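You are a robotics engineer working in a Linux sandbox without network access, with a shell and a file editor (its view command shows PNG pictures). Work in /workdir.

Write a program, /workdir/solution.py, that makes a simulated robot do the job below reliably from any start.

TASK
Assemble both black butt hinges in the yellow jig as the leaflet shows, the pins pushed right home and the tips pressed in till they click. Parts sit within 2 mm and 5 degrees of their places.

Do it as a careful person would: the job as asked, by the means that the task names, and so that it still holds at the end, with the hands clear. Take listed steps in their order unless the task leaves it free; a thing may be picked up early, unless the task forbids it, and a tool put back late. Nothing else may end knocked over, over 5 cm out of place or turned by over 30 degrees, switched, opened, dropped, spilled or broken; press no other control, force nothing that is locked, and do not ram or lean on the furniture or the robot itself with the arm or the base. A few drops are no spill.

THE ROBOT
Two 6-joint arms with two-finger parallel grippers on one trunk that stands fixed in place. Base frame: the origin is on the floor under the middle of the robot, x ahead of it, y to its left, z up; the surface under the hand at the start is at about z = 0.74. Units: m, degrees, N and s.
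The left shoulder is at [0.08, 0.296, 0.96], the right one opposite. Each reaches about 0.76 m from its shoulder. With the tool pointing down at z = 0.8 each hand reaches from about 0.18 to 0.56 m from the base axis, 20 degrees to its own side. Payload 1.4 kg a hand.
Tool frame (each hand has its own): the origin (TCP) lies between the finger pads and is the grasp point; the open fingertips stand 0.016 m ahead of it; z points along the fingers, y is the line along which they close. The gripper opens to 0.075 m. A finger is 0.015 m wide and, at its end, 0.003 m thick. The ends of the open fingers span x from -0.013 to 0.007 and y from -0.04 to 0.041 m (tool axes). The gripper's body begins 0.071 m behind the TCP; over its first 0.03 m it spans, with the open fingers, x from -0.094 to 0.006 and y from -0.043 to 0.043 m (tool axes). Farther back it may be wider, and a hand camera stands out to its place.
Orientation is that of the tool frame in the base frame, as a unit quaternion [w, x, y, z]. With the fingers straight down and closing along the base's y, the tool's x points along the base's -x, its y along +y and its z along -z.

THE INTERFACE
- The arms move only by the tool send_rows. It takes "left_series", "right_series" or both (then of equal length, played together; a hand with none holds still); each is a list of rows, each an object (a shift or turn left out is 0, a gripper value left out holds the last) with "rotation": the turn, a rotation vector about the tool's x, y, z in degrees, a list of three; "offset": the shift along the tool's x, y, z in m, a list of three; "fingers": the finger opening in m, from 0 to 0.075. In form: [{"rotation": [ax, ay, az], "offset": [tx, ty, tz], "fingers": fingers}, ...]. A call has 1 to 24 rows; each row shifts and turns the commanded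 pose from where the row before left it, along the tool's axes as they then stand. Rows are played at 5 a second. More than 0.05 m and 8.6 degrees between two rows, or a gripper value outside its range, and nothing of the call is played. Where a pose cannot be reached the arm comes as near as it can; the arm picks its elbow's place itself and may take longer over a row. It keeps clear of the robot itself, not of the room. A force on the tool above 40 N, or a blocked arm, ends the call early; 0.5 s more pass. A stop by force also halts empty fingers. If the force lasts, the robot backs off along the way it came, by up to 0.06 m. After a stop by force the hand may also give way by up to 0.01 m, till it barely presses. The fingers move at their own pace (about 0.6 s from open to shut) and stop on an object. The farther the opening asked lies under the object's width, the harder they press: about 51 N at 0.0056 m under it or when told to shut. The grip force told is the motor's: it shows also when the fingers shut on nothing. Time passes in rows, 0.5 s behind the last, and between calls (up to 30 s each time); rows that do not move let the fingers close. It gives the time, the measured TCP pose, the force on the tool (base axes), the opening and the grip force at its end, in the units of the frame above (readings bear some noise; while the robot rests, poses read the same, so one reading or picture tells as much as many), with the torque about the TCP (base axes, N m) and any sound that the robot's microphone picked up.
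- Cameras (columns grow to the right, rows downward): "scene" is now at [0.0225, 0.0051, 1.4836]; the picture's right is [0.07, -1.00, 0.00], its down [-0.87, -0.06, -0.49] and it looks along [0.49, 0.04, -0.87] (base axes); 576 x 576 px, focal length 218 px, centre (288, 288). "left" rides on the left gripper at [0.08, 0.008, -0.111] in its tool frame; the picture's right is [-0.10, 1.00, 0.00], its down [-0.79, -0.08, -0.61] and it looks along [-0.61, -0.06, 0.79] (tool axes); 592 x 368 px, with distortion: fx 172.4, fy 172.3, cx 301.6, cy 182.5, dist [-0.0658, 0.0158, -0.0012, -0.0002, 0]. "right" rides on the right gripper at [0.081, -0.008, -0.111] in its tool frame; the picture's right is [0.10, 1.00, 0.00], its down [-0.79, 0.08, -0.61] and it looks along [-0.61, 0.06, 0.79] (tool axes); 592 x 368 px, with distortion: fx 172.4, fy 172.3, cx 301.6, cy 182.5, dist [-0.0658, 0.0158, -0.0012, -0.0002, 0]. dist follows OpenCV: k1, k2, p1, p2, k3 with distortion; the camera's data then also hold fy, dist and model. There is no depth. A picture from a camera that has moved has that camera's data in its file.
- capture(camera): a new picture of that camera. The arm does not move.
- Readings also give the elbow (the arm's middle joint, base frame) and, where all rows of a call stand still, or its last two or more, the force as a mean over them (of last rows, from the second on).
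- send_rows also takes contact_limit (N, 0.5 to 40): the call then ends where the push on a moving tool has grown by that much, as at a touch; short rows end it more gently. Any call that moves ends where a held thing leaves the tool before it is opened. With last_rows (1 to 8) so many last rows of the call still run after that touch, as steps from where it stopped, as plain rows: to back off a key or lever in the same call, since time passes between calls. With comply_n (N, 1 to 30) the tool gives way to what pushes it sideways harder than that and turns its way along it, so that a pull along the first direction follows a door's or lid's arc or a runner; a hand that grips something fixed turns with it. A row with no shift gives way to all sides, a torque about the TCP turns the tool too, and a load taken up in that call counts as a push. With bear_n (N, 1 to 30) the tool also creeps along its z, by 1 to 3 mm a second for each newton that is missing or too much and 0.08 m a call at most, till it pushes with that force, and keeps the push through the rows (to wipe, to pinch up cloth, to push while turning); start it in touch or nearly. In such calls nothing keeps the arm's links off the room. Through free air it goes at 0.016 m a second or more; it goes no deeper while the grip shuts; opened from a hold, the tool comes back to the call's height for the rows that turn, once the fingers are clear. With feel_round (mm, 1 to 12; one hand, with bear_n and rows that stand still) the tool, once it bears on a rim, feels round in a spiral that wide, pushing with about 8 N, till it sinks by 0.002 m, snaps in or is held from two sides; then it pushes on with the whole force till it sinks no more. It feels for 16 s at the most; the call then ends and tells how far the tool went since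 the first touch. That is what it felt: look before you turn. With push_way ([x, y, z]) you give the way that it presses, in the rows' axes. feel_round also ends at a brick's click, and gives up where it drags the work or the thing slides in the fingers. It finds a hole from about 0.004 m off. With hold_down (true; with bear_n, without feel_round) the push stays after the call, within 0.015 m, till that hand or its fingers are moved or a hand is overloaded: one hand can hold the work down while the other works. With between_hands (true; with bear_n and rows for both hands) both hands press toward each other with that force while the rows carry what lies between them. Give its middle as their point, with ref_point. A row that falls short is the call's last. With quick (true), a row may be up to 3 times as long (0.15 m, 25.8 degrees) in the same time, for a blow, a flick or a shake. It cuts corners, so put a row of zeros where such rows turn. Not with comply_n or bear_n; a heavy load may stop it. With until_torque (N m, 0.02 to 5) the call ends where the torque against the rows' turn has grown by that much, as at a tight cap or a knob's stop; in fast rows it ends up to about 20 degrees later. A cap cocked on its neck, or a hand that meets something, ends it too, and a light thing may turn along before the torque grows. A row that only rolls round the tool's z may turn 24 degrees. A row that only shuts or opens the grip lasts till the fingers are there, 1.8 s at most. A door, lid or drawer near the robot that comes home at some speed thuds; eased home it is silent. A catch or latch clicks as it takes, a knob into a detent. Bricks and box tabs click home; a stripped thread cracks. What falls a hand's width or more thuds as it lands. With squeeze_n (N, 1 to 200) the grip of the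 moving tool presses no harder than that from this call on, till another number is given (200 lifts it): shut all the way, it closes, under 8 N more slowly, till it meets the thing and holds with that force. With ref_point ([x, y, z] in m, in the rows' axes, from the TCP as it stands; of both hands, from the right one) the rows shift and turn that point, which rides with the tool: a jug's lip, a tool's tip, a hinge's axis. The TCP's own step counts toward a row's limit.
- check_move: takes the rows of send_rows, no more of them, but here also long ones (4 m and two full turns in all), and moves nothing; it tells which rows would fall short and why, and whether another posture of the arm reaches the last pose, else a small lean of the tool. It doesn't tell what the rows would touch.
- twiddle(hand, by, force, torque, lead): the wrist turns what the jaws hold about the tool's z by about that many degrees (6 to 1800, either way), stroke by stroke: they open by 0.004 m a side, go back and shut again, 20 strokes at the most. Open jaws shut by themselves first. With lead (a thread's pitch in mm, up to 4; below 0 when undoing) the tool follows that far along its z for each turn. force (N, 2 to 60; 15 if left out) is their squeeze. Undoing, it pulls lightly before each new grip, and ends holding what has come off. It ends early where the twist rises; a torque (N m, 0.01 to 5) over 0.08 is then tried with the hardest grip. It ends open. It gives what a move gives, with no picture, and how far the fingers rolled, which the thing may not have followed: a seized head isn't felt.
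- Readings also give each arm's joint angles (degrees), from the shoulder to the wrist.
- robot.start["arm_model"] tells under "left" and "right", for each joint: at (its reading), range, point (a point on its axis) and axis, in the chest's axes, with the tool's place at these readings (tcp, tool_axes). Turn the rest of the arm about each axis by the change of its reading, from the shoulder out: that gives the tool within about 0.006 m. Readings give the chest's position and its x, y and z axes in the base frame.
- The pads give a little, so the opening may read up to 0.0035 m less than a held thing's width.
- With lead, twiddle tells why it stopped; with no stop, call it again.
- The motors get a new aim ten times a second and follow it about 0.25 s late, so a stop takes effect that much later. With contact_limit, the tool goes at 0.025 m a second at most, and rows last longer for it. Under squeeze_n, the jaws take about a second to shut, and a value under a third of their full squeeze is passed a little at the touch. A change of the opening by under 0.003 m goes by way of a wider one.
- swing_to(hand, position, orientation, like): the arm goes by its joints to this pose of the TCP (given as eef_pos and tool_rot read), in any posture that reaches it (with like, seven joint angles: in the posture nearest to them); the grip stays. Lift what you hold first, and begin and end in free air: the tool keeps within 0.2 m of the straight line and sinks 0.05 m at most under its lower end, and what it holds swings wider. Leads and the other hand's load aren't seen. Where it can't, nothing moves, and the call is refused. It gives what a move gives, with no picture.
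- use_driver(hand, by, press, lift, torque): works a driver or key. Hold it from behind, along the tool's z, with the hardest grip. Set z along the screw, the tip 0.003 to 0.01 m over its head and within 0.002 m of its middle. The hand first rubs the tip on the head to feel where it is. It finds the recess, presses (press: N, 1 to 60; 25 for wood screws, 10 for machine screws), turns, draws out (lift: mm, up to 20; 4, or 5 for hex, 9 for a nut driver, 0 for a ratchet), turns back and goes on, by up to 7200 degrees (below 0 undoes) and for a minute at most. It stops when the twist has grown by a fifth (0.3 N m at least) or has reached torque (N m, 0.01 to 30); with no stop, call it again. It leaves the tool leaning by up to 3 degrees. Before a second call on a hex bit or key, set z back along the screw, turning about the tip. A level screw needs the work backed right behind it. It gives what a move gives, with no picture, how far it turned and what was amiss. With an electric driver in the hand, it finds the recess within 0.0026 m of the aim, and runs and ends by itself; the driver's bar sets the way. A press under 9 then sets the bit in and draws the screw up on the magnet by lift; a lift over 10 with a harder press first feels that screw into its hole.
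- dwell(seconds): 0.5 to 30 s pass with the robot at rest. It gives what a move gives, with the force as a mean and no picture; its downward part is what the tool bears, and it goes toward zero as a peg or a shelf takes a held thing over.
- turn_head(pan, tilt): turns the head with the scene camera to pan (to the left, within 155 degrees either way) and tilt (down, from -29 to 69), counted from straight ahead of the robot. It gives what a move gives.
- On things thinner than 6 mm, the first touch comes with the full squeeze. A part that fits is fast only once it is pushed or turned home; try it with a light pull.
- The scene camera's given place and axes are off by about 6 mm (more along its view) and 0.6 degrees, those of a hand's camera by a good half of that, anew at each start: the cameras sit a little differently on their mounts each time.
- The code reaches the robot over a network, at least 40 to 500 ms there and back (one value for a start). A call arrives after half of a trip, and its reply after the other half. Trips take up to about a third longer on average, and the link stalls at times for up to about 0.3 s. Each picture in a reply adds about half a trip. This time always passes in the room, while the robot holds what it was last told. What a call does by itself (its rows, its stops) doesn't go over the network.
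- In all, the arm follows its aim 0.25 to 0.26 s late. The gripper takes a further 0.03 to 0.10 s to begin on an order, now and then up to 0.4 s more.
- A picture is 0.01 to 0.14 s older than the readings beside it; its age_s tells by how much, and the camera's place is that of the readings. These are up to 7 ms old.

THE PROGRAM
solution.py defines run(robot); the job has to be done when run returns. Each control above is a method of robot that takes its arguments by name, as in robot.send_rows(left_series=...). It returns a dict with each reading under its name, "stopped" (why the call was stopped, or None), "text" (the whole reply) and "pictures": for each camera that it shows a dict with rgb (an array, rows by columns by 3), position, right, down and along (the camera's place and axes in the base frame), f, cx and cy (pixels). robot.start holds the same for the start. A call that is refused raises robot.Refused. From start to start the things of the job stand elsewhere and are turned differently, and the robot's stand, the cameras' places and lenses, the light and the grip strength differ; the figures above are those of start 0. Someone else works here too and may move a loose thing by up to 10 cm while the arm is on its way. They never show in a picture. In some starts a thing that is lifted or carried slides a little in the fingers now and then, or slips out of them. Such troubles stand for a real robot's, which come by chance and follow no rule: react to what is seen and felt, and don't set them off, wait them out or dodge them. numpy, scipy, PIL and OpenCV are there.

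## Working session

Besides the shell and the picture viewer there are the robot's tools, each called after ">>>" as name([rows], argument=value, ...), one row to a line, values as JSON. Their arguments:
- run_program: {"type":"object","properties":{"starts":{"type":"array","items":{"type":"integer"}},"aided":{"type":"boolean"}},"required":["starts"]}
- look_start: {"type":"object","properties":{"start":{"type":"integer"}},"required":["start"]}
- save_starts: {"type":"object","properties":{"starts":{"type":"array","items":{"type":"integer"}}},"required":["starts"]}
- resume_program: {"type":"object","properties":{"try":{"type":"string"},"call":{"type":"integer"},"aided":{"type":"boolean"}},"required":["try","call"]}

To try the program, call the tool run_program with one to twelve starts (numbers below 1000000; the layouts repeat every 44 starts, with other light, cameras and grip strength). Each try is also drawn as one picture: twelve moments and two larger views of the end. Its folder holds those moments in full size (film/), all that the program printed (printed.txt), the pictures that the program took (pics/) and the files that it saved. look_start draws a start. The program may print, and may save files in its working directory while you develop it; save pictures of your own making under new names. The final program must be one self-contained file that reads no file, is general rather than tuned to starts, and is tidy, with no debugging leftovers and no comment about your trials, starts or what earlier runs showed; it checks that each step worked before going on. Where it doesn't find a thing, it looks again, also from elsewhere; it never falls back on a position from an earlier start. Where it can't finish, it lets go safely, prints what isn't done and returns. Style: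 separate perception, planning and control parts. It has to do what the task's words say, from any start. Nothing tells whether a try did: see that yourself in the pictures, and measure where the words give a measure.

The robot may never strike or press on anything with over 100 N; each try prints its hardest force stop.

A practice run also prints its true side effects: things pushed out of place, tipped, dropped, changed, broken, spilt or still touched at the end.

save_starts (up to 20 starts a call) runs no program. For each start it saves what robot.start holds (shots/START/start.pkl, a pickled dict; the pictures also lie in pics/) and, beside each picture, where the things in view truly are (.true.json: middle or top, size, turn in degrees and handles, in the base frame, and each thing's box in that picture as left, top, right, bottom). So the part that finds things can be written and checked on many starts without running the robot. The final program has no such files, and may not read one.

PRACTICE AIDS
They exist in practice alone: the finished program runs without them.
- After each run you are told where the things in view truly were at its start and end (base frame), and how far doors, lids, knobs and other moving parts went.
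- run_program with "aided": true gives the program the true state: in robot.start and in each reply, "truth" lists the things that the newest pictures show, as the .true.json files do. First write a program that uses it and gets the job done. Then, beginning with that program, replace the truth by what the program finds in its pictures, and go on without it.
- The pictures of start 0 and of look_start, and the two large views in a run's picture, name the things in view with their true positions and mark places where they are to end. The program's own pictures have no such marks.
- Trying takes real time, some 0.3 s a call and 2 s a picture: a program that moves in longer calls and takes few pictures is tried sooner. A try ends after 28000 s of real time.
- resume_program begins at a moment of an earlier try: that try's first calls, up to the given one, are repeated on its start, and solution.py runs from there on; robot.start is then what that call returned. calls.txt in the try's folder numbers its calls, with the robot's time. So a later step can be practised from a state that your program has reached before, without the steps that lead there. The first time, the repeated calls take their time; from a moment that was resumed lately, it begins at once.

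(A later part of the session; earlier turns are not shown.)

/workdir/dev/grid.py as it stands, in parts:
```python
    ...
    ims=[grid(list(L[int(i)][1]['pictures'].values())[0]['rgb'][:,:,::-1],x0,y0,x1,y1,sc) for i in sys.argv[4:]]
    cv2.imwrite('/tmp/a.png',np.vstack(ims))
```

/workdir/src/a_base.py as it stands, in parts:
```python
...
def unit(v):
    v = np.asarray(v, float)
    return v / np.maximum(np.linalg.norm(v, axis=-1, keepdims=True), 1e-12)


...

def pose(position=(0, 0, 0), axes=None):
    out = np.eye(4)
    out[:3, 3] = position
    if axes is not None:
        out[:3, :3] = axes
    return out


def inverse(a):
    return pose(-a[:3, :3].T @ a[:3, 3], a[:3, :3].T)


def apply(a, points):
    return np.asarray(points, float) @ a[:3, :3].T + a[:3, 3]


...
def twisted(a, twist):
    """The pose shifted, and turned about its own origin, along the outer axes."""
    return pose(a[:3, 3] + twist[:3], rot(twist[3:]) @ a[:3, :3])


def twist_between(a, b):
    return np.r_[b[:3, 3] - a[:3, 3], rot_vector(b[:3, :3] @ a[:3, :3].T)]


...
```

```bash
cd /workdir; cat > src/c_vision.py <<'E'


# ======================================================================================
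# Perception: the edges of the known shapes are fitted to the pictures
# ======================================================================================

class Solid:
    """A convex piece of a body, in one paint."""

    def __init__(self, corners, paint):
        self.corners, self.paint = np.asarray(corners, float), paint
        hull = ConvexHull(self.corners)
        keys = np.round(hull.equations * [1, 1, 1, 10], 4) + 0.0
        _, first, face = np.unique(keys, axis=0, return_index=True, return_inverse=True)
        face = face.ravel()
        self.planes = hull.equations[first]
        edges = np.array([(*np.delete(hull.simplices[i], k), face[i], face[j])
                          for i, around in enumerate(hull.neighbors) for k, j in enumerate(around)
                          if face[i] < face[j]])
        self.ends, self.faces = edges[:, :2], edges[:, 2:]
        normals = self.planes[:, :3][self.faces]
        self.sharp = np.sum(normals[:, 0] * normals[:, 1], axis=1) < np.cos(50 * DEG)
        self.centre = (self.corners.min(0) + self.corners.max(0)) / 2
        self.radius = np.linalg.norm(self.corners - self.centre, axis=1).max()

    def hit(self, eye, rays):
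        """Which rays meet the solid, and how far from the eye."""
        to_centre = self.centre - eye
        along = rays @ to_centre
        near = np.flatnonzero((to_centre @ to_centre - along ** 2 < self.radius ** 2) & (along > -self.radius))
        slope = rays[near] @ self.planes[:, :3].T
        slope[slope == 0] = 1e-12
        reach = -(self.planes[:, :3] @ eye + self.planes[:, 3]) / slope
        enter = np.where(slope < 0, reach, 0).max(axis=1)
        met = enter < np.where(slope > 0, reach, np.inf).min(axis=1)
        return near[met], enter[met]


class Body:
    """A rigid thing and where it is thought to be."""

    def __init__(self, name, shape, place=None):
        self.name, self.shape = name, shape
        self.pose = pose() if place is None else place

    def at(self, place):
        return Body(self.name, self.shape, place)


def cast(eye, rays, bodies):
    """Depth, paint and body number of what each ray meets first; the table lies behind all."""
    depth = np.where(rays[:, 2] < 0, (TABLE_Z - eye[2]) / np.minimum(rays[:, 2], -1e-9), np.inf)
    paint = np.full(len(rays), TABLE)
    owner = np.full(len(rays), -1)
    for number, body in enumerate(bodies):
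        own_eye, own_rays = apply(inverse(body.pose), eye), rays @ body.pose[:3, :3]
        for solid in body.shape:
            met, reach = solid.hit(own_eye, own_rays)
            front = reach < depth[met]
            met = met[front]
            depth[met], paint[met], owner[met] = reach[front], solid.paint, number
    return depth, paint, owner


class Picture:
    """A picture with its lens; pose is the camera's place, first as read and then as fitted."""

    def __init__(self, shot):
        self.focal = np.array([shot["f"], shot.get("fy", shot["f"])], float)
        self.centre = np.array([shot["cx"], shot["cy"]], float) - 0.5
        self.dist = np.array(shot.get("dist", np.zeros(5)), float)
        axes = Rotation.from_matrix(np.column_stack([shot["right"], shot["down"], shot["along"]])).as_matrix()
        self.pose = pose(shot["position"], axes)
        self.rgb = balance(np.asarray(shot["rgb"], np.float32))
        self.size = np.array(self.rgb.shape[1::-1])
        self.look = appearance(cv2.GaussianBlur(self.rgb, (0, 0), 0.6))

    def project(self, points):
        local = (points - self.pose[:3, 3]) @ self.pose[:3, :3]
        flat = np.clip(local[..., :2] / np.maximum(local[..., 2:], 1e-3), -3, 3)
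        x, y = flat[..., 0], flat[..., 1]
        k1, k2, p1, p2, k3 = self.dist
        r2 = x * x + y * y
        radial = 1 + r2 * (k1 + r2 * (k2 + r2 * k3))
        bent = np.stack([x * radial + 2 * p1 * x * y + p2 * (r2 + 2 * x * x),
                         y * radial + 2 * p2 * x * y + p1 * (r2 + 2 * y * y)], -1)
        return bent * self.focal + self.centre

    def rays(self, pixels):
        flat = (np.asarray(pixels, float).reshape(-1, 1, 2) - self.centre) / self.focal
        if len(flat):
            flat = cv2.undistortPointsIter(flat, np.eye(3), self.dist, None, None, (cv2.TERM_CRITERIA_COUNT, 12, 0))
        return unit(np.c_[flat[:, 0], np.ones(len(flat))]) @ self.pose[:3, :3].T

    def on_level(self, pixels, height):
        rays, eye = self.rays(pixels), self.pose[:3, 3]
        return eye + rays * ((height - eye[2]) / np.minimum(rays[:, 2], -1e-3))[:, None]

    def shows(self, pixels, margin=3):
        return np.all((pixels > margin) & (pixels < self.size - 1 - margin), axis=-1)


def balance(rgb):
    """Takes out the colour cast; most of what the cameras see is grey."""
    pixels = rgb[::4, ::4].reshape(-1, 3)
    pixels = pixels[(pixels.min(axis=1) > 35) & (pixels.max(axis=1) < 235)]
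    if len(pixels) < 50:
        return rgb
    tints = pixels / pixels.mean(axis=1, keepdims=True)
    grey = tints[np.abs(tints - 1).max(axis=1) < 0.2]
    return rgb / (np.median(grey, axis=0) if len(grey) > 50 else 1).astype(np.float32) if len(grey) > 50 else rgb


def appearance(rgb):
    """Lightness and warmth (yellow against blue) of each pixel; warmth hardly changes in shadow."""
    warm = (0.65 * rgb[..., 0] + 0.35 * rgb[..., 1]) + 8
    return np.stack([0.25 * np.log(warm), 1 - (rgb[..., 2] + 8) / warm], -1).astype(np.float32)


def sample(image, pixels):
    pixels = pixels.astype(np.float32)
    return cv2.remap(image, pixels[..., 0], pixels[..., 1], cv2.INTER_CUBIC, borderMode=cv2.BORDER_REPLICATE)


class Outline:
    """Points on those edges of a body where the picture should change from one paint to another."""

    def __init__(self, picture, body, scene, spacing=3.0):
        eye = picture.pose[:3, 3]
        own_eye = apply(inverse(body.pose), eye)
        segments, origin = [], []
        for number, solid in enumerate(body.shape):
            front = (solid.planes[:, :3] @ own_eye + solid.planes[:, 3] > 0)[solid.faces]
            ends = solid.ends[(front[:, 0] != front[:, 1])]
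            segments.append(solid.corners[ends])
            origin.append(np.c_[np.full(len(ends), number), ends])
        segments, origin = np.concatenate(segments), np.concatenate(origin)
        ends = picture.project(apply(body.pose, segments))
        length = np.minimum(np.linalg.norm(ends[:, 1] - ends[:, 0], axis=1), 600)
        count = np.maximum(np.round(length / spacing), 1).astype(int)
        which = np.repeat(np.arange(len(count)), count)
        share = (np.arange(len(which)) - np.repeat(np.cumsum(count) - count, count) + 0.5) / count[which]
        run = segments[which, 1] - segments[which, 0]
        points = segments[which, 0] + share[:, None] * run
        placed = apply(body.pose, points)
        pixels = picture.project(placed)
        along = unit(picture.project(apply(body.pose, points + 1e-4 * unit(run))) - pixels)
        across = along[:, ::-1] * [1, -1]
        keep = np.flatnonzero(picture.shows(pixels) & ((placed - eye) @ picture.pose[:3, 2] > 0.02))

        sides = pixels[keep, None] + across[keep, None] * np.array([-1.5, -0.3, 0.3, 1.5])[:, None]
        depth, paint, _ = cast(eye, picture.rays(sides), scene)
        depth, paint = depth.reshape(-1, 4), paint.reshape(-1, 4)
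        step = PAINT_LOOK[paint[:, 2]] - PAINT_LOOK[paint[:, 1]]
        good = ((depth[:, 1:3].min(axis=1) > np.linalg.norm(placed[keep] - eye, axis=1) - 2.5 * MM)
                & (paint[:, 0] == paint[:, 1]) & (paint[:, 2] == paint[:, 3])
                & (np.linalg.norm(step, axis=1) > 0.05) & np.all(paint != HIDDEN, axis=1))
        keep = keep[good]
        self.body, self.points, self.across = body, points[keep], across[keep]
        self.step, self.paints = step[good], paint[good, 1:3]
        self.weight = np.minimum(length / count / spacing, 1)[which][keep]
        self.origin, self.share = origin[which][keep], share[keep]

    def pixels(self, picture):
        return picture.project(apply(self.body.pose, self.points))

    def response(self, picture, reach):
        """How well the picture steps in the expected way, at half pixels across each edge point."""
        offsets = np.arange(-reach - 1, reach + 1.1, 0.5)
        spots = self.pixels(picture)[:, None] + self.across[:, None] * offsets[:, None]
        along = (self.across[:, ::-1] * [1, -1])[:, None]
        look = sum(sample(picture.look, spots + k * along) for k in (-1, 0, 1)) / 3
        slope = np.einsum("nkc,nc->nk", look[:, 4:] - look[:, :-4], self.step)
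        return offsets[2:-2], slope / np.sum(self.step ** 2, axis=1, keepdims=True)

    def match(self, picture, reach):
        """Finds the edge next to each point; sets where it lies and how clear it is."""
        self.found = self.pixels(picture)
        self.clear = np.zeros(len(self.points))
        if not len(self.points):
            return
        offsets, response = self.response(picture, reach)
        middle = response[:, 1:-1]
        peaks = np.where((middle >= response[:, :-2]) & (middle > response[:, 2:]), middle, 0)
        best = np.argmax(np.minimum(peaks, 0.6) * np.exp(-0.5 * (offsets[1:-1] / reach) ** 2), axis=1)
        self.clear = np.clip((peaks[np.arange(len(best)), best] - 0.08) / 0.25, 0, 1)
        found = self.found + self.across * offsets[1:-1][best, None]

        # The edge proper lies where the pixels' colour is halfway between its two sides.
        fine = np.arange(-2.5, 2.6, 0.25)
        along = (self.across[:, ::-1] * [1, -1])[:, None]
        spots = found[:, None] + self.across[:, None] * fine[:, None]
        colours = sum(sample(picture.rgb, spots + k * along) for k in (-1, 0, 1))
        colours = colours - 0.6 * colours.mean(axis=2, keepdims=True)
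        change = unit(colours[:, -4] - colours[:, 3])
        slope = np.maximum(np.einsum("nkc,nc->nk", np.diff(colours, axis=1), change), 0)
        slope = slope ** 2 * np.exp(-0.5 * ((fine[1:] - 0.125) / 2.0) ** 2) + 1e-9
        self.found = found + self.across * (slope @ (fine[1:] - 0.125) / slope.sum(axis=1))[:, None]

    def misses(self, picture):
        return np.sum((self.found - self.pixels(picture)) * self.across, axis=1)

    def gradient(self, picture, pivot):
        """Pixels moved across the edges for a twist of the body about a pivot."""
        placed = apply(self.body.pose, self.points)
        pixels = picture.project(placed)
        by_shift = np.stack([np.sum((picture.project(placed + 1e-5 * axis) - pixels) * self.across, axis=1)
                             for axis in np.eye(3)], 1) / 1e-5
        return np.c_[by_shift, np.cross(placed - pivot, by_shift)]

    def support(self, picture):
        """The share of the outline that the picture confirms."""
        good = self.clear * (np.abs(self.misses(picture)) < 1.0)
        return float(self.weight @ good / max(self.weight.sum(), 4))
E
cat > src/b_shapes.py <<'E'


TABLE_Z = 0.74
TABLE, YELLOW, STEEL, BLACK, WOOD, BRASS, FINGER, HIDDEN = range(8)
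PAINT_LOOK = np.array([[0.0, 0.0], [0.03, 0.68], [0.0, 0.08], [-0.14, -0.03], [0.0, 0.33], [0.06, 0.62],
                       [-0.16, 0.0], [0.0, 0.0]])


def box(xs, ys, zs):
    return np.array(list(itertools.product(xs, ys, zs)), float)


def turned(profile, height=0.0, sides=20):
    """Corners of a round piece along y, from (y, radius) pairs."""
    angles = (np.arange(sides) + 0.5) * 2 * np.pi / sides
    return np.array([(1.006 * r * np.cos(a), y, height + 1.006 * r * np.sin(a)) for y, r in profile for a in angles])


def stud(x, y, radius, zs, sides=6, phase=0.0):
    angles = phase + np.arange(sides) * 2 * np.pi / sides
    return np.array([(x + radius * np.cos(a), y + radius * np.sin(a), z) for z in zs for a in angles])
E
cat > dev/lib.py <<'E'
import pickle, glob, os
import numpy as np, cv2
def load_src(parts):
    g={}
    src=''.join(open(f'/workdir/src/{p}.py').read() for p in parts)
    exec(compile(src,'src','exec'),g); return g
def overlay(g,pic,outs,sc=3,crop=None,found=True,rot=True):
    im=(255*(np.clip(pic.rgb,0,255)/255.)**0.75).astype(np.uint8)[:,:,::-1]
    pts=np.concatenate([o.pixels(pic) for o in outs]) if outs else np.zeros((0,2))
    if crop is None:
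        if len(pts): crop=(max(int(pts[:,0].min())-10,0),max(int(pts[:,1].min())-10,0),int(pts[:,0].max())+10,int(pts[:,1].max())+10)
        else: crop=(0,0,im.shape[1],im.shape[0])
    x0,y0,x1,y1=crop
    im=cv2.resize(np.ascontiguousarray(im[y0:y1,x0:x1]),None,fx=sc,fy=sc,interpolation=cv2.INTER_CUBIC)
    for o in outs:
        px=o.pixels(pic)
        for i,p in enumerate(px):
            P=(p-[x0,y0]+0.5)*sc-0.5; a=o.across[i][::-1]*[1,-1]*sc*0.7
            col=(0,255,255)
            if found and hasattr(o,'found'):
                m=abs(np.sum((o.found[i]-p)*o.across[i]))
                col=(0,0,255) if o.clear[i]<0.3 else ((0,255,0) if m<0.5 else ((255,255,0) if m<1 else (255,0,255)))
            cv2.line(im,tuple(((P-a)*16).astype(int)),tuple(((P+a)*16).astype(int)),col,1,cv2.LINE_AA,4)
    return np.ascontiguousarray(im[::-1,::-1]) if rot else im
def tile(ims,W=1500,out='/tmp/a.png'):
    rows=[];cur=[]
    for im in ims:
        if cur and sum(i.shape[1] for i in cur)+im.shape[1]>W: rows.append(cur);cur=[]
        cur.append(im[:,:W])
    rows.append(cur); R=[]
    for r in rows:
        h=max(i.shape[0] for i in r); c=np.zeros((h,W,3),np.uint8); x=0
        for i in r: c[:i.shape[0],x:x+i.shape[1]]=i; x+=i.shape[1]
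        R.append(c)
    cv2.imwrite(out,np.vstack(R))
def label(im,t):
    cv2.putText(im,str(t),(3,14),0,0.45,(0,255,255),1); return im
E
cat > dev/geo.py <<'E'
# parametric models + joint fit (dev only)
import sys; sys.path.insert(0,'/workdir/dev')
from lib import *
g=load_src(['a_base','b_shapes','c_vision']); globals().update({k:v for k,v in g.items() if not k.startswith('__')})
def build(fn,p): return [Solid(c*MM,paint) for c,paint in fn(p)]
def jig(p):
    out=[(box((-p['bx'],p['bx']),(-p['by'],p['by']),(0,p['bz'])),YELLOW)]
    for sx in (-1,1):
        for sy in (-1,1):
            out.append((stud(sx*p['boltx'],sy*p['bolty'],p['boltr'],(p['bz'],p['bz']+p['bolth']),6,p['boltph']*DEG),BLACK))
    for n in (-1,1):
        c=n*p['pitch']/2+p['off']
        for sy in (-1,1):
            out.append((box((c-p['half']-p['padx'],c+p['half']+p['padx']),(sy*p['ch'],sy*p['pady']),(p['bz'],18)),YELLOW))
            prof=[(0,18),(0,p['wh']-p['chz']),(p['chx'],p['wh']),(p['wt'],p['wh']),(p['wt'],18)]
            for sx,L in ((1,p['lfar']),(-1,p['lnear'])):
                out.append((np.array([(c+sx*(p['half']+d),sy*y,z) for d,z in prof for y in (p['bw0'],p['bw1'])]),STEEL))
                prof2=[(d,p['bz'] if z==18 else z) for d,z in prof]
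                out.append((np.array([(c+sx*x,sy*(p['side']+d),z) for d,z in prof2 for x in (p['half']+p['sw0']-L,p['half']+p['sw0'])]),STEEL))
    return out
JIG=dict(bx=120,by=85,bz=6,boltx=110,bolty=75,boltr=6.5,bolth=4,boltph=0,pitch=121,off=0,half=44,padx=6,ch=17,pady=50,wh=28,chz=4,chx=3,wt=6,lfar=35,lnear=24,bw0=19,bw1=50,side=50.5,sw0=6)
def fingers(gap):
    out=[]
    for s in (-1,1):
        out.append(Solid(np.array([(x,s*(gap*500+y),z) for x,y,z in [(9,-4,19),(9,7,19),(-8,-4,19),(-8,7,19),(9,-4,-30),(9,17,-30),(9,-4,-65),(9,32,-65),(-50,-4,-35),(-50,22,-35),(-90,-4,-65),(-90,32,-65)]])*MM,HIDDEN))
    out.append(Solid(box((-100,12),(-60,60),(-200,-58))*MM,HIDDEN))
    return out
MOUNT={}
for h,s in (('left',1),('right',-1)):
    ax=Rotation.from_matrix(np.column_stack([[-.097*s,.995,0],[-.787,-.077*s,-.612],[-.609,-.0595*s,.791]])).as_matrix()
    MOUNT[h]=pose((.0803,.0078*s,-.1106),ax)
class View:
    def __init__(s,r,name=''):
        s.hand=list(r['pictures'])[0]; s.pic=Picture(r['pictures'][s.hand]); s.read=s.pic.pose.copy(); s.name=name; s.r=r
        s.gap=r.get(s.hand+'_finger_gap',0.075); s.fs=fingers(s.gap)
    def tool(s): return s.pic.pose@inverse(MOUNT[s.hand])
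    def hand_body(s): return Body('hand',s.fs,s.tool())
def cam_fit(v,bodies,reaches=(10,10,8,6,4,3,2,2),extra=[]):
    p0=v.tool()
    for reach in reaches:
        outs=[Outline(v.pic,b,bodies+extra+[v.hand_body()]) for b in bodies]
        for o in outs: o.match(v.pic,reach)
        for it in range(4):
            T=v.tool()
            J=-np.concatenate([o.gradient(v.pic,T[:3,3]) for o in outs]); r=np.concatenate([o.misses(v.pic) for o in outs])
            w=np.concatenate([o.weight*o.clear for o in outs])/(1+(r/(0.3*reach))**2)/(0.3*reach)**2
            P=np.diag(1/np.array([.005]*3+[2*DEG]*3)**2)
            d=np.linalg.solve(J.T@(J*w[:,None])+P,J.T@(w*r)+P@twist_between(T,p0))
            v.pic.pose=twisted(T,d)@MOUNT[v.hand]
    v.outs=outs; return outs
def search(v,bodies,span=(5,5,6),step=1.25,extra=[]):
    # coarse search over turns about the tcp + image shifts
    T0=v.tool(); outs=[Outline(v.pic,b,bodies+extra+[v.hand_body()]) for b in bodies]; outs=[o for o in outs if len(o.points)]
    R=24
    resp=np.concatenate([np.clip(o.response(v.pic,R)[1],0,0.5)*o.weight[:,None] for o in outs]).astype(np.float32)
    J=-np.concatenate([o.gradient(v.pic,T0[:3,3]) for o in outs])
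    rng=np.random.default_rng(0); mean=np.zeros(6); sd=np.array([.007]*3+[3*DEG]*3); C=np.diag(sd**2)
    for blur in (6,4,3,2,1.5):
        rb=cv2.GaussianBlur(resp,(0,0),sigmaX=blur,sigmaY=0.01)
        S=rng.multivariate_normal(mean,C,3000); idx=np.clip(((S@J.T+R)*2+.5).astype(int),0,resp.shape[1]-1)
        sc=rb[np.arange(len(J)),idx].sum(1); top=S[np.argsort(-sc)[:60]]; mean=top.mean(0); C=np.cov(top.T)*1.5
    v.pic.pose=twisted(T0,top[0])@MOUNT[v.hand]
def joint_fit(views,models,params,free,reaches=(3,2,2),lens=False,verbose=True,sig=None):
    """models: list of (name,fn,posefn(params)); views[i].use = names"""
    p0=dict(params)
    for reach in reaches:
        bodies={n:Body(n,build(fn,params),pf(params)) for n,fn,pf in models}
        corners={}
        for k in [None]+free:
            q=dict(params)
            if k: q[k]+=0.01
            corners[k]={n:[apply(pf(q),c*MM) for c,_ in fn(q)] for n,fn,pf in models}
        N=len(free)+(4 if lens else 0); H=np.zeros((N+6*len(views),)*2); b=np.zeros(len(H)); res=[]
        for i,v in enumerate(views):
            scene=[bodies[n] for n in v.use]
            v.outs=[o for o in (Outline(v.pic,bd,scene+[v.hand_body()],2.0) for bd in scene) if len(o.points)]
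            for o in v.outs:
                o.match(v.pic,reach); r=o.misses(v.pic); G=o.gradient(v.pic,v.tool()[:3,3])
                J=np.zeros((len(r),len(H))); J[:,N+6*i:N+6*i+6]=-G
                def pts(k):
                    cs=corners[k][o.body.name]; off=np.cumsum([0]+[len(c) for c in cs]); A=np.concatenate(cs)
                    return A[off[o.origin[:,0]]+o.origin[:,1]]*(1-o.share[:,None])+A[off[o.origin[:,0]]+o.origin[:,2]]*o.share[:,None]
                P0=pts(None)
                for j,k in enumerate(free): J[:,j]=np.sum((pts(k)-P0)*G[:,:3],1)/0.01
                if lens:
                    d=o.pixels(v.pic)-v.pic.centre; r2=np.sum((d/v.pic.focal)**2,1); rad=np.sum(d*o.across,1)
                    J[:,len(free):N]=np.c_[rad/v.pic.focal[0],o.across,rad*r2/100]
                s=0.25*reach; w=o.weight*o.clear/(1+(r/s)**2)/s**2
                H+=J.T@(J*w[:,None]); b+=J.T@(w*r); res.append(r[o.clear>0.5])
            H[N+6*i:N+6*i+6,N+6*i:N+6*i+6]+=np.diag(1/np.array([.01]*3+[4*DEG]*3)**2)
        for j,k in enumerate(free):
            s=(sig or {}).get(k,3.); H[j,j]+=1/s**2; b[j]+=(p0[k]-params[k])/s**2
        for j in range(len(free),N): H[j,j]+=1
        d=np.linalg.solve(H,b); sd=np.sqrt(np.diag(np.linalg.inv(H)))
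        for j,k in enumerate(free): params[k]+=d[j]
        for i,v in enumerate(views):
            v.pic.pose=twisted(v.tool(),d[N+6*i:N+6*i+6])@MOUNT[v.hand]
            if lens: dl=d[len(free):N]; v.pic.focal=v.pic.focal+dl[0]; v.pic.centre=v.pic.centre+dl[1:3]; v.pic.dist[0]+=dl[3]/100
        res=np.concatenate(res)
    if verbose:
        print('n',len(res),'med|r|',np.median(abs(res)).round(3),' '.join(f'{k}={params[k]:.2f}({sd[j]:.2f})' for j,k in enumerate(free)))
        if lens: print(views[0].pic.focal,views[0].pic.centre,views[0].pic.dist,sd[len(free):N])
E
cat > /tmp/f1.py <<'E'
import sys; sys.path.insert(0,'/workdir/dev')
from geo import *
import time
L=pickle.load(open('/workdir/runs/007_start34/log.pkl','rb'))
views=[View(r,n) for n,r in L if n.startswith('jig')]
P=dict(JIG); JP=pose((.395,.03,.74))
J=Body('jig',build(jig,P),JP)
t=time.time()
for v in views:
    search(v,[J]); cam_fit(v,[J],(6,4,3,3)); v.use=['jig']
    print(v.name,round(v.outs[0].support(v.pic),2),(twist_between(v.read@inverse(MOUNT[v.hand]),v.tool())*([1000]*3+[1/DEG]*3)).round(1))
print(time.time()-t)
free=[k for k in P if k not in ('side',)]
for rs in ((5,4,4,3,3),(3,2,2,2,2)):
    joint_fit(views,[('jig',jig,lambda p:JP)],P,free,rs,sig=dict(boltph=20,bz=1))
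for v in views: print(v.name,round(v.outs[0].support(v.pic),2),(twist_between(v.read@inverse(MOUNT[v.hand]),v.tool())*([1000]*3+[1/DEG]*3)).round(1))
pickle.dump((P,[v.pic.pose for v in views]),open('/tmp/jigfit.pkl','wb'))
tile([label(overlay(g,views[i].pic,views[i].outs,3),views[i].name) for i in (1,3,12,15)])
E
python3 /tmp/f1.py
```

```text
jigL_0_0 0.65 [-3.5  0.5 -1.5 -0.2 -0.8 -0.8]
jigL_0_25 0.62 [-10.3   2.8   0.3  -0.7  -0.7  -0.7]
jigL_-45_0 0.58 [-3.4  1.4 -0.6 -1.  -0.8 -1.1]
jigL_-45_30 0.53 [-7.8  0.1 -3.7  1.  -2.1 -0.6]
jigL_-90_0 0.58 [-1.2  3.9  0.5 -0.9 -0.9 -0.6]
jigL_-90_30 0.29 [ -3.3 -16.4  -8.2   7.6  -1.1  -1. ]
jigL_-120_10 0.51 [-1.8  4.6 -0.  -2.2 -0.7 -1. ]
jigL_high 0.64 [-2.6 -6.  -3.   1.9 -0.7 -0.9]
jigR_0_0 0.65 [ -6.   -3.6 -12.2   3.1  -0.6   5. ]
jigR_0_25 0.57 [-9.5 -2.7 -6.3 -0.4 -0.6  3.9]
jigR_45_0 0.54 [-3.5  1.5 -8.   0.5 -1.1  4.3]
jigR_45_30 0.54 [-2.9  1.3 -5.7 -0.5 -2.1  3.5]
jigR_90_0 0.47 [ 0.8  4.5 -7.9  0.9 -1.1  4. ]
jigR_90_30 0.46 [ 0.9  5.  -5.4  5.2 -3.6  3.2]
jigR_120_10 0.4 [ 0.1  8.9 -6.5  2.  -1.9  4. ]
jigR_high 0.66 [-0.6  7.3 -6.3  0.7 -1.   4.6]
2.781097412109375
n 10317 med|r| 0.282 bx=118.66(0.13) by=84.92(0.08) bz=0.88(0.09) boltx=107.65(0.15) bolty=74.71(0.10) boltr=5.49(0.08) bolth=5.23(0.19) boltph=-1.90(1.94) pitch=118.69(0.12) off=0.15(0.04) half=41.66(0.03) padx=5.86(0.17) ch=17.04(0.16) pady=49.87(0.05) wh=24.91(0.06) chz=5.42(0.41) chx=2.03(0.07) wt=6.87(0.05) lfar=32.80(0.09) lnear=22.76(0.08) bw0=19.19(0.05) bw1=49.63(0.14) sw0=6.89(0.06)
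n 5088 med|r| 0.463 bx=118.66(3.00) by=84.92(3.00) bz=0.27(0.10) boltx=107.61(0.15) bolty=74.97(0.10) boltr=5.99(0.06) bolth=5.18(0.15) boltph=-1.34(1.46) pitch=119.05(0.14) off=0.00(0.07) half=41.47(0.04) padx=6.62(0.07) ch=17.23(0.04) pady=50.00(0.06) wh=24.31(0.07) chz=6.09(0.30) chx=2.25(0.06) wt=7.39(0.05) lfar=32.80(0.11) lnear=22.77(0.10) bw0=19.39(0.05) bw1=49.71(0.18) sw0=7.17(0.07)
jigL_0_0 0.37 [-2.6 -1.  -7.9  0.5 -0.7 -0.8]
jigL_0_25 0.3 [-4.   0.2 -6.5  0.5 -0.6 -0.6]
jigL_-45_0 0.46 [-2.6 -1.8 -8.1  1.  -0.3 -0.8]
jigL_-45_30 0.4 [-4.1  0.1 -6.8  1.1 -0.3 -0.5]
jigL_-90_0 0.38 [-1.1  0.2 -7.4  0.4 -1.  -0.5]
jigL_-90_30 0.12 [ -2.9 -16.5 -14.2   7.6  -1.   -0.8]
jigL_-120_10 0.31 [-2.2 -0.  -6.7  0.3 -0.8 -1. ]
jigL_high 0.35 [-3.3 -1.2 -7.3  0.2 -0.8 -0.9]
jigR_0_0 0.35 [ -6.7  -1.6 -13.1   0.5  -0.3   4.5]
jigR_0_25 0.27 [ -6.1  -2.1 -10.   -1.   -0.3   4.2]
jigR_45_0 0.31 [ -1.8   1.4 -13.    0.1  -0.8   4.2]
jigR_45_30 0.3 [-0.3  2.3 -9.7 -0.7 -1.6  3.7]
jigR_90_0 0.34 [  0.1   4.5 -14.    1.1  -1.3   3.9]
jigR_90_30 0.2 [  0.1   7.4 -10.4   5.5  -3.2   3.4]
jigR_120_10 0.3 [ -2.    9.1 -11.9   1.4  -2.4   3.7]
jigR_high 0.33 [ -1.4   8.5 -14.    0.7  -1.    4.3]
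```

View /tmp/a.png

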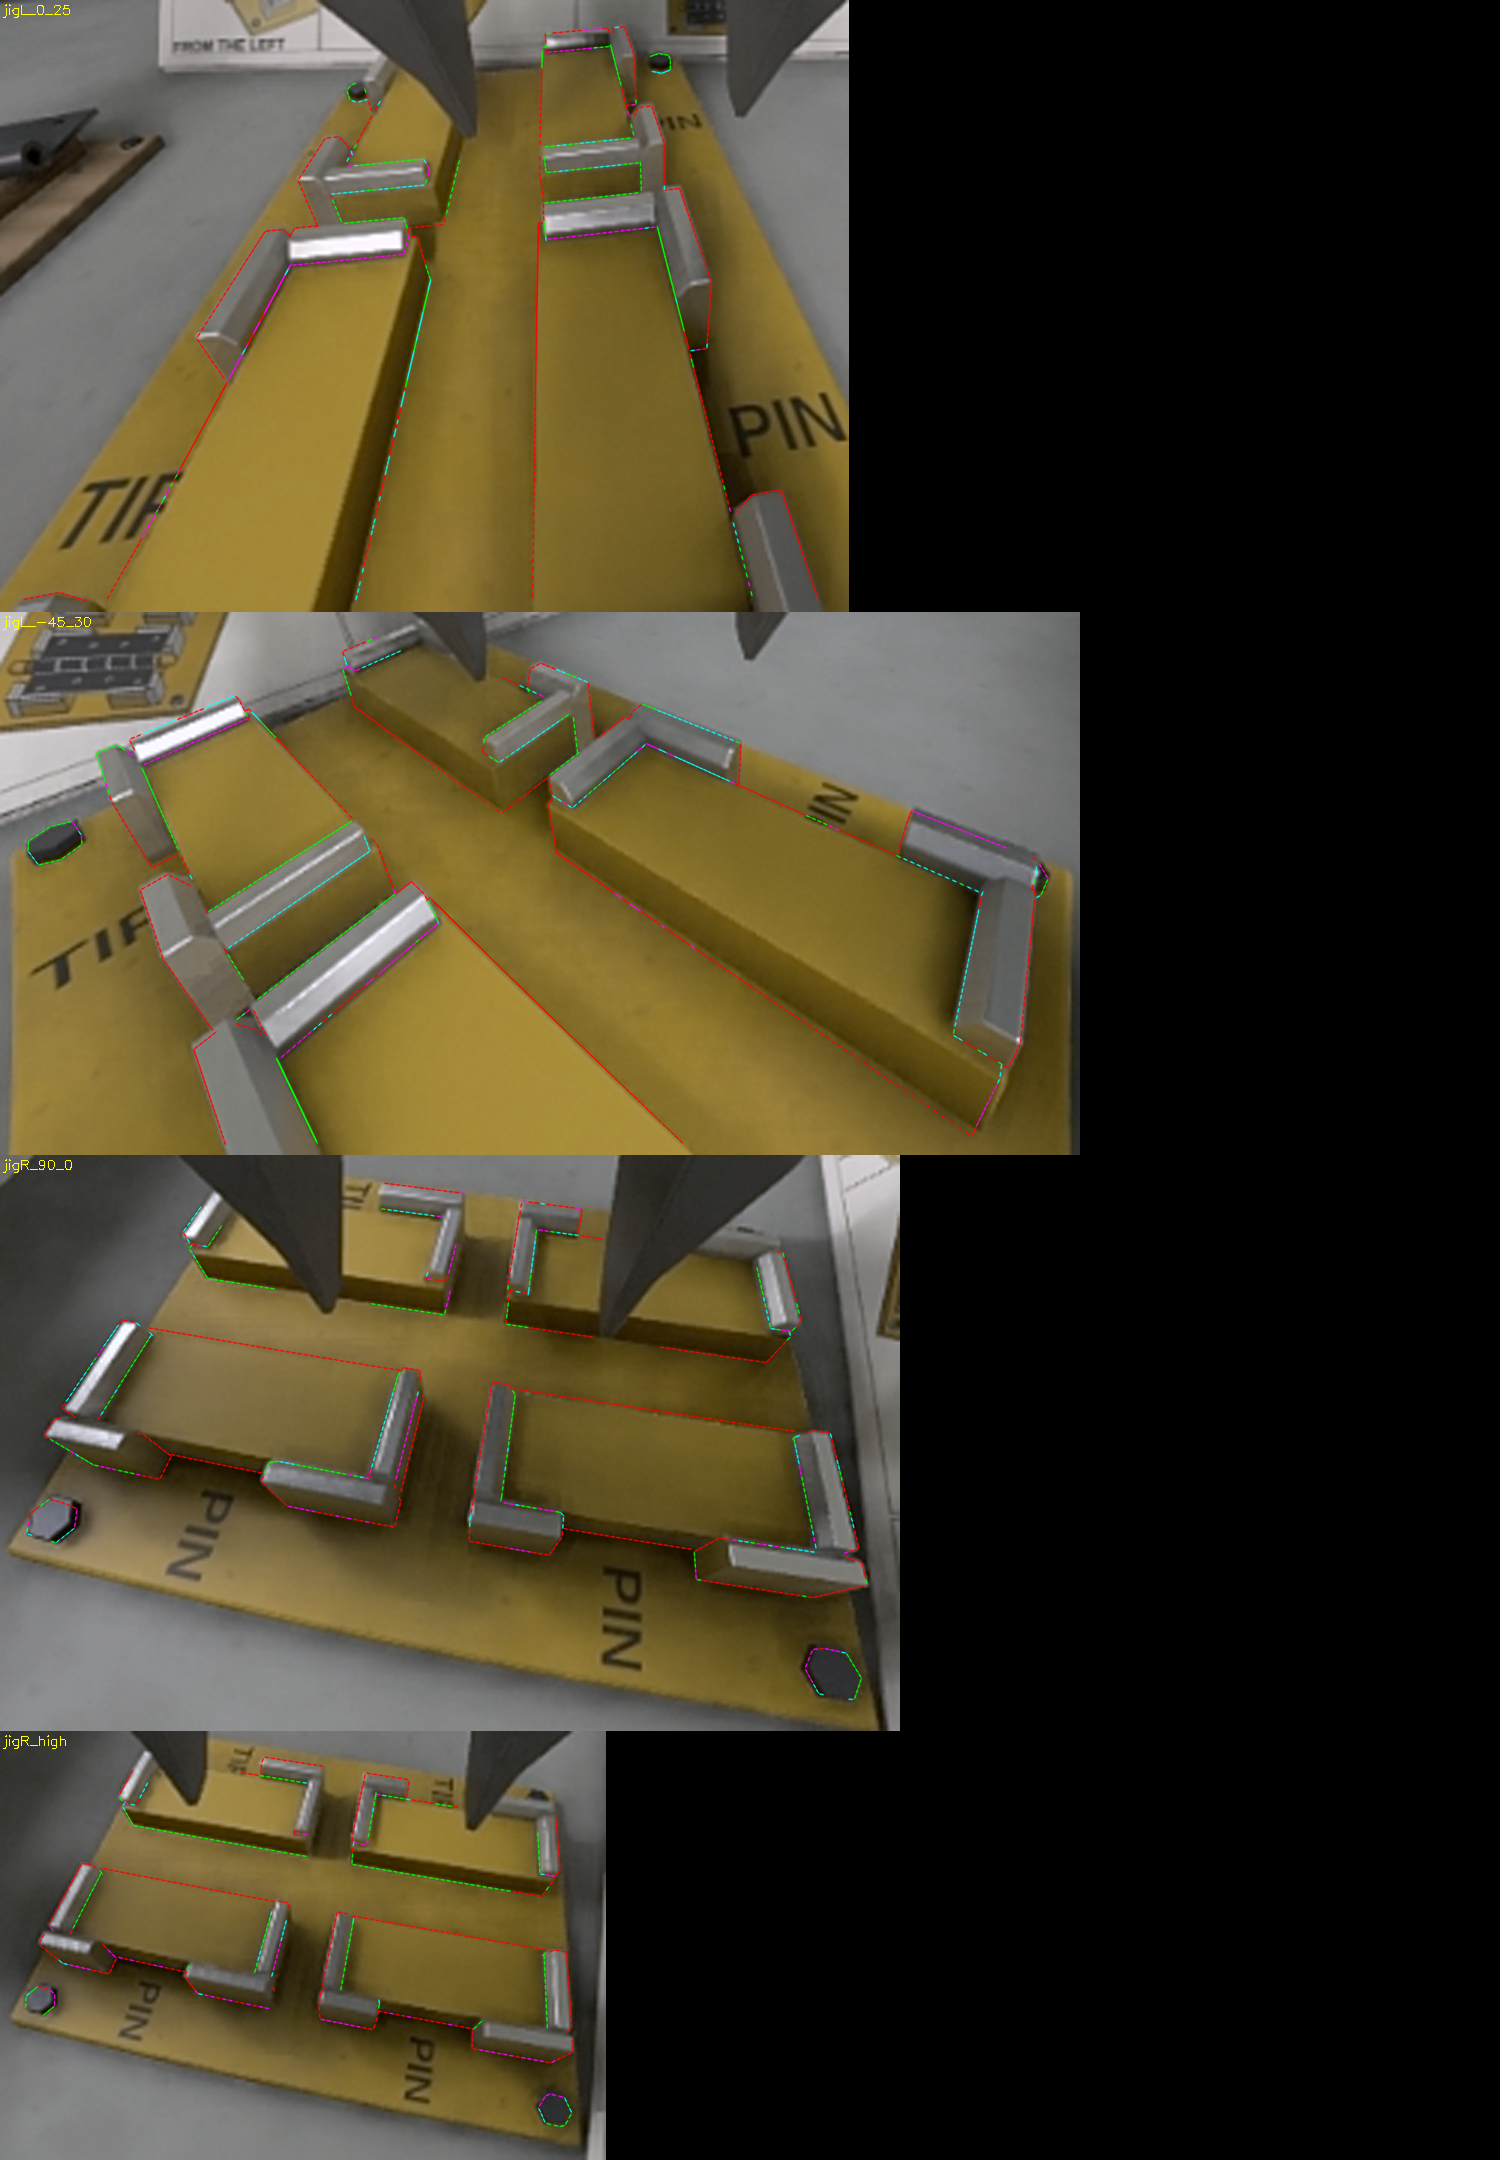

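```bash
cd /workdir; python3 - <<'E'
s=open('dev/geo.py').read()
s=s.replace("(p['bz'],18)),YELLOW","(p['bz'],p['pz'])),YELLOW")
s=s.replace("prof=[(0,18),(0,p['wh']-p['chz']),(p['chx'],p['wh']),(p['wt'],p['wh']),(p['wt'],18)]","pz=p['pz']; prof=[(0,pz),(0,pz+p['wh']-p['chz']),(p['chx'],pz+p['wh']),(p['wt']-p['och'],pz+p['wh']),(p['wt'],pz+p['wh']-p['och']),(p['wt'],pz)]")
s=s.replace("prof2=[(d,p['bz'] if z==18 else z) for d,z in prof]","prof2=[(0,p['bz']),(0,pz+p['swh']-p['schz']),(p['schx'],pz+p['swh']),(p['swt']-p['och'],pz+p['swh']),(p['swt'],pz+p['swh']-p['och']),(p['swt'],p['bz'])]")
s=s.replace("JIG=dict(bx=120,by=85,bz=6,boltx=110,bolty=75,boltr=6.5,bolth=4,boltph=0,pitch=121,off=0,half=44,padx=6,ch=17,pady=50,wh=28,chz=4,chx=3,wt=6,lfar=35,lnear=24,bw0=19,bw1=50,side=50.5,sw0=6)",
"JIG=dict(bx=118.6,by=85,bz=6,pz=22,boltx=107.6,bolty=75,boltr=6,bolth=4,boltph=0,pitch=119,off=0,half=42,padx=6,ch=17,pady=50,wh=7,chz=4,chx=3,wt=6.5,swh=7,schz=4,schx=3,swt=6.5,och=0.7,lfar=33,lnear=23,bw0=19,bw1=50,side=50.5,sw0=6.5)")
open('dev/geo.py','w').write(s)
s=open('/tmp/f1.py').read()
s=s.replace("    print(v.name,round(v.outs[0].support(v.pic),2),(twist","    if 0: print(v.name,round(v.outs[0].support(v.pic),2),(twist")
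s=s.replace("('side',)","('side','och')").replace("sig=dict(boltph=20,bz=1))","sig=dict(boltph=20,bz=1),lens=rs[0]==3)").replace("for i in (1,3,12,15)","for i in (3,13)")
open('/tmp/f1.py','w').write(s)
E
python3 /tmp/f1.py
```

```text
2.6740927696228027
n 10858 med|r| 0.246 bx=119.74(0.20) by=85.54(0.14) bz=7.53(0.14) pz=24.92(0.14) boltx=108.66(0.20) bolty=75.55(0.13) boltr=5.78(0.06) bolth=5.03(0.16) boltph=-2.57(1.61) pitch=120.24(0.20) off=0.13(0.04) half=41.70(0.08) padx=6.62(0.14) ch=17.28(0.10) pady=50.46(0.09) wh=6.57(0.08) chz=6.94(0.24) chx=2.98(0.08) wt=7.54(0.05) swh=7.07(0.07) schz=7.28(0.41) schx=3.05(0.12) swt=7.76(0.09) lfar=33.07(0.09) lnear=23.01(0.08) bw0=19.44(0.05) bw1=50.14(0.14) sw0=7.39(0.05)
n 9889 med|r| 0.184 bx=119.89(0.14) by=85.70(0.10) bz=7.17(0.11) pz=24.13(0.11) boltx=108.85(0.14) bolty=75.61(0.10) boltr=5.89(0.04) bolth=5.00(0.12) boltph=-3.53(1.12) pitch=120.24(0.14) off=0.24(0.03) half=41.52(0.06) padx=6.91(0.10) ch=17.19(0.07) pady=50.60(0.06) wh=6.97(0.07) chz=6.32(0.09) chx=3.07(0.06) wt=7.73(0.03) swh=7.80(0.06) schz=7.72(0.31) schx=3.08(0.09) swt=7.82(0.07) lfar=33.07(0.07) lnear=22.94(0.06) bw0=19.39(0.04) bw1=50.20(0.10) sw0=7.55(0.04)
[171.97013592 171.87013592] [301.20723782 181.89340171] [-0.06658811  0.0158     -0.0012     -0.0002      0.        ] [0.14595126 0.07649038 0.24968015 0.04041391]
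jigL_0_0 0.88 [-3.  -1.4 -0.5  0.8 -0.8 -0.7]
jigL_0_25 0.81 [-4.7 -0.2  0.5  0.7 -0.5 -0.6]
jigL_-45_0 0.9 [-3.1 -1.6 -0.1  0.6 -0.7 -0.9]
jigL_-45_30 0.86 [-4.9  0.7  0.4  0.7 -0.8 -0.6]
jigL_-90_0 0.66 [-0.8 -0.1  0.3  0.6 -0.8 -0.5]
jigL_-90_30 0.67 [-2.7  0.9 -0.1  0.9 -0.9 -0.8]
jigL_-120_10 0.68 [-1.6 -0.7  0.6  0.7 -0.9 -0.9]
jigL_high 0.82 [-2.2 -1.5  0.4  0.2 -0.7 -0.9]
jigR_0_0 0.83 [-7.2 -1.8 -5.8  0.9 -0.6  4.5]
jigR_0_25 0.73 [-6.6 -2.  -3.3 -1.  -0.5  4.1]
jigR_45_0 0.65 [-1.8  1.  -5.9  0.5 -0.8  4.2]
jigR_45_30 0.67 [-2.  -0.1 -1.9 -1.1 -2.4  3.6]
jigR_90_0 0.55 [ 0.6  3.6 -6.   1.1 -0.9  3.9]
jigR_90_30 0.64 [ 0.6  4.4 -2.1  0.7 -3.3  3.4]
jigR_120_10 0.53 [-0.8  8.2 -3.9  1.6 -1.7  4. ]
jigR_high 0.76 [-0.6  5.4 -5.8  1.5 -0.9  4.4]
```

View /tmp/a.png

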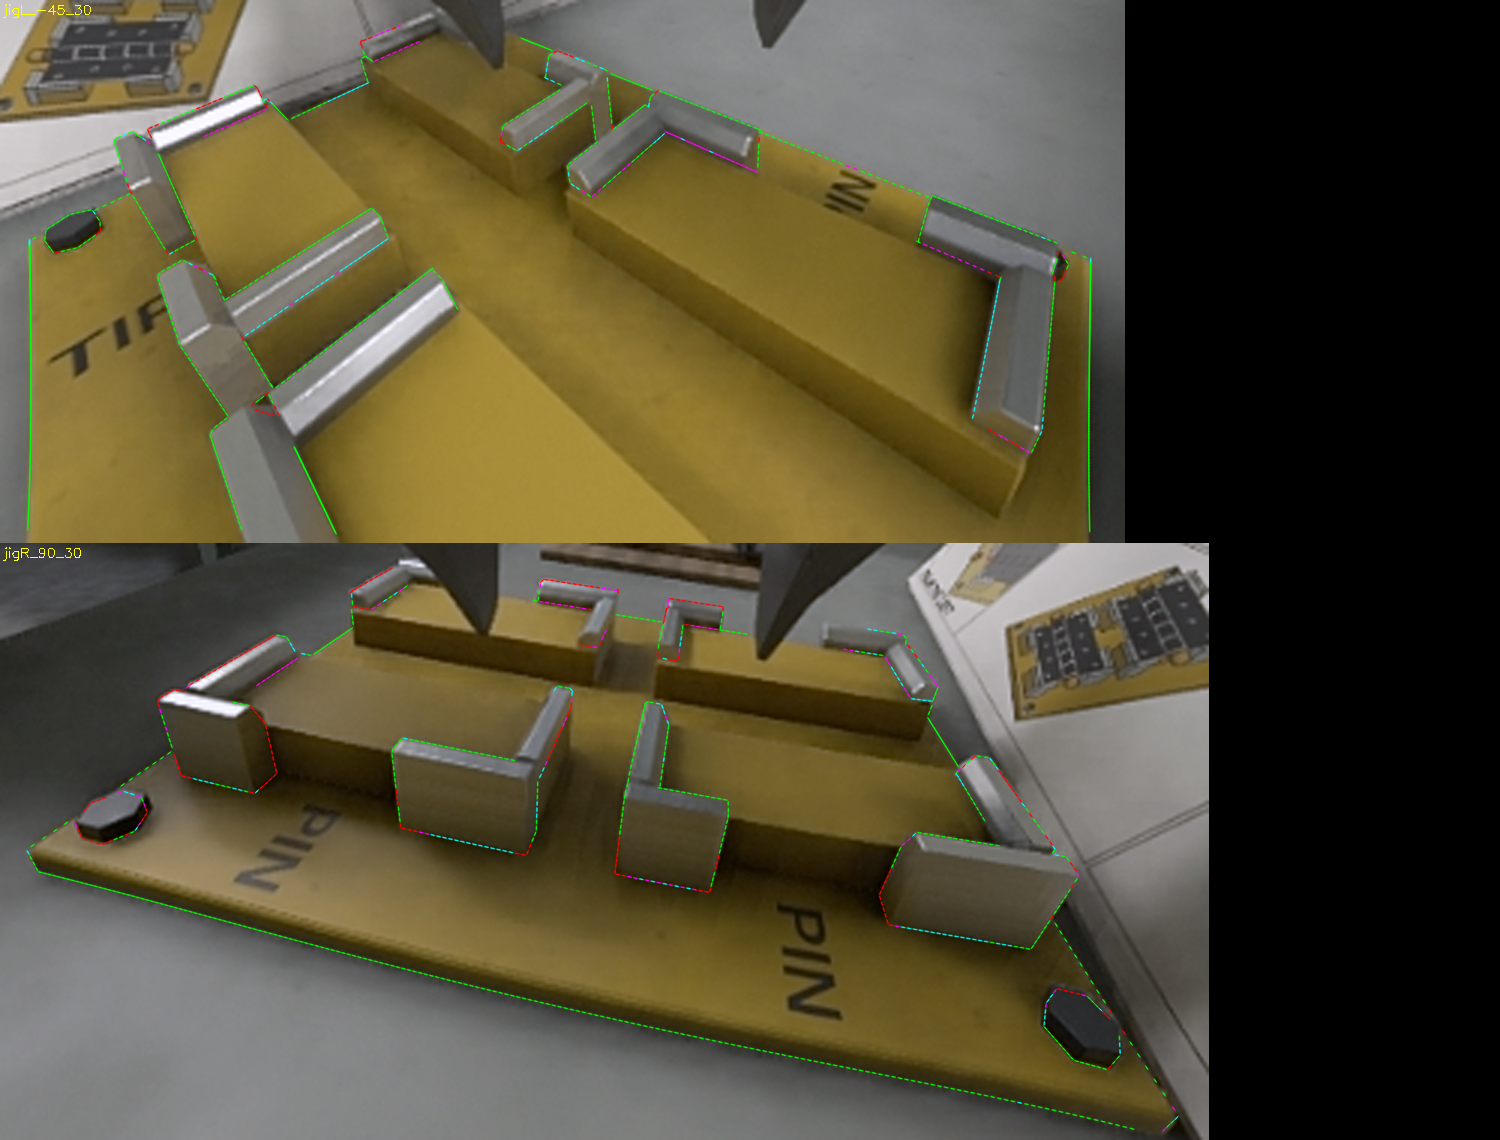

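```bash
cd /workdir; cat >> dev/geo.py <<'E'
def ortho(pic,x0,x1,y0,y1,z,sc=3,step=20):
    xs=np.arange(x1,x0,-1/sc); ys=np.arange(y1,y0,-1/sc)
    P=np.stack(np.broadcast_arrays(xs[:,None],ys[None],z),-1)*MM
    im=sample(pic.rgb,pic.project(P)); im=np.ascontiguousarray((255*(np.clip(im,0,255)/255.)**0.7).astype(np.uint8)[:,:,::-1])
    for x in range((x0//step+1)*step,x1,step):
        cv2.putText(im,str(x),(2,int((x1-x)*sc)+3),0,0.35,(0,255,255),1)
        for y in range((y0//step+1)*step,y1,step): cv2.circle(im,(int((y1-y)*sc),int((x1-x)*sc)),1,(255,0,255),-1)
    for y in range((y0//step+1)*step,y1,step): cv2.putText(im,str(y),(int((y1-y)*sc)-10,10),0,0.35,(0,255,255),1)
    return im
E
cat > /tmp/f2.py <<'E'
import sys; sys.path.insert(0,'/workdir/dev')
from geo import *
L=pickle.load(open('/workdir/runs/007_start34/log.pkl','rb'))
v=View(L[1][1]); a=ortho(v.pic,300,500,180,480,759,2.5)
v=View(L[9][1]); b=ortho(v.pic,300,500,180,480,746,2.5)
v=View(L[17][1]); c=ortho(v.pic,225,305,200,340,746,4,10); c2=ortho(v.pic,225,305,200,340,763,4,10)
v=View(L[39][1]); d=ortho(v.pic,335,475,-390,-220,746,3,10);d2=ortho(v.pic,335,475,-390,-220,764,3,10)
tile([a,b,c,c2,d,d2])
E
python3 /tmp/f2.py
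```

```text
(no output)
```

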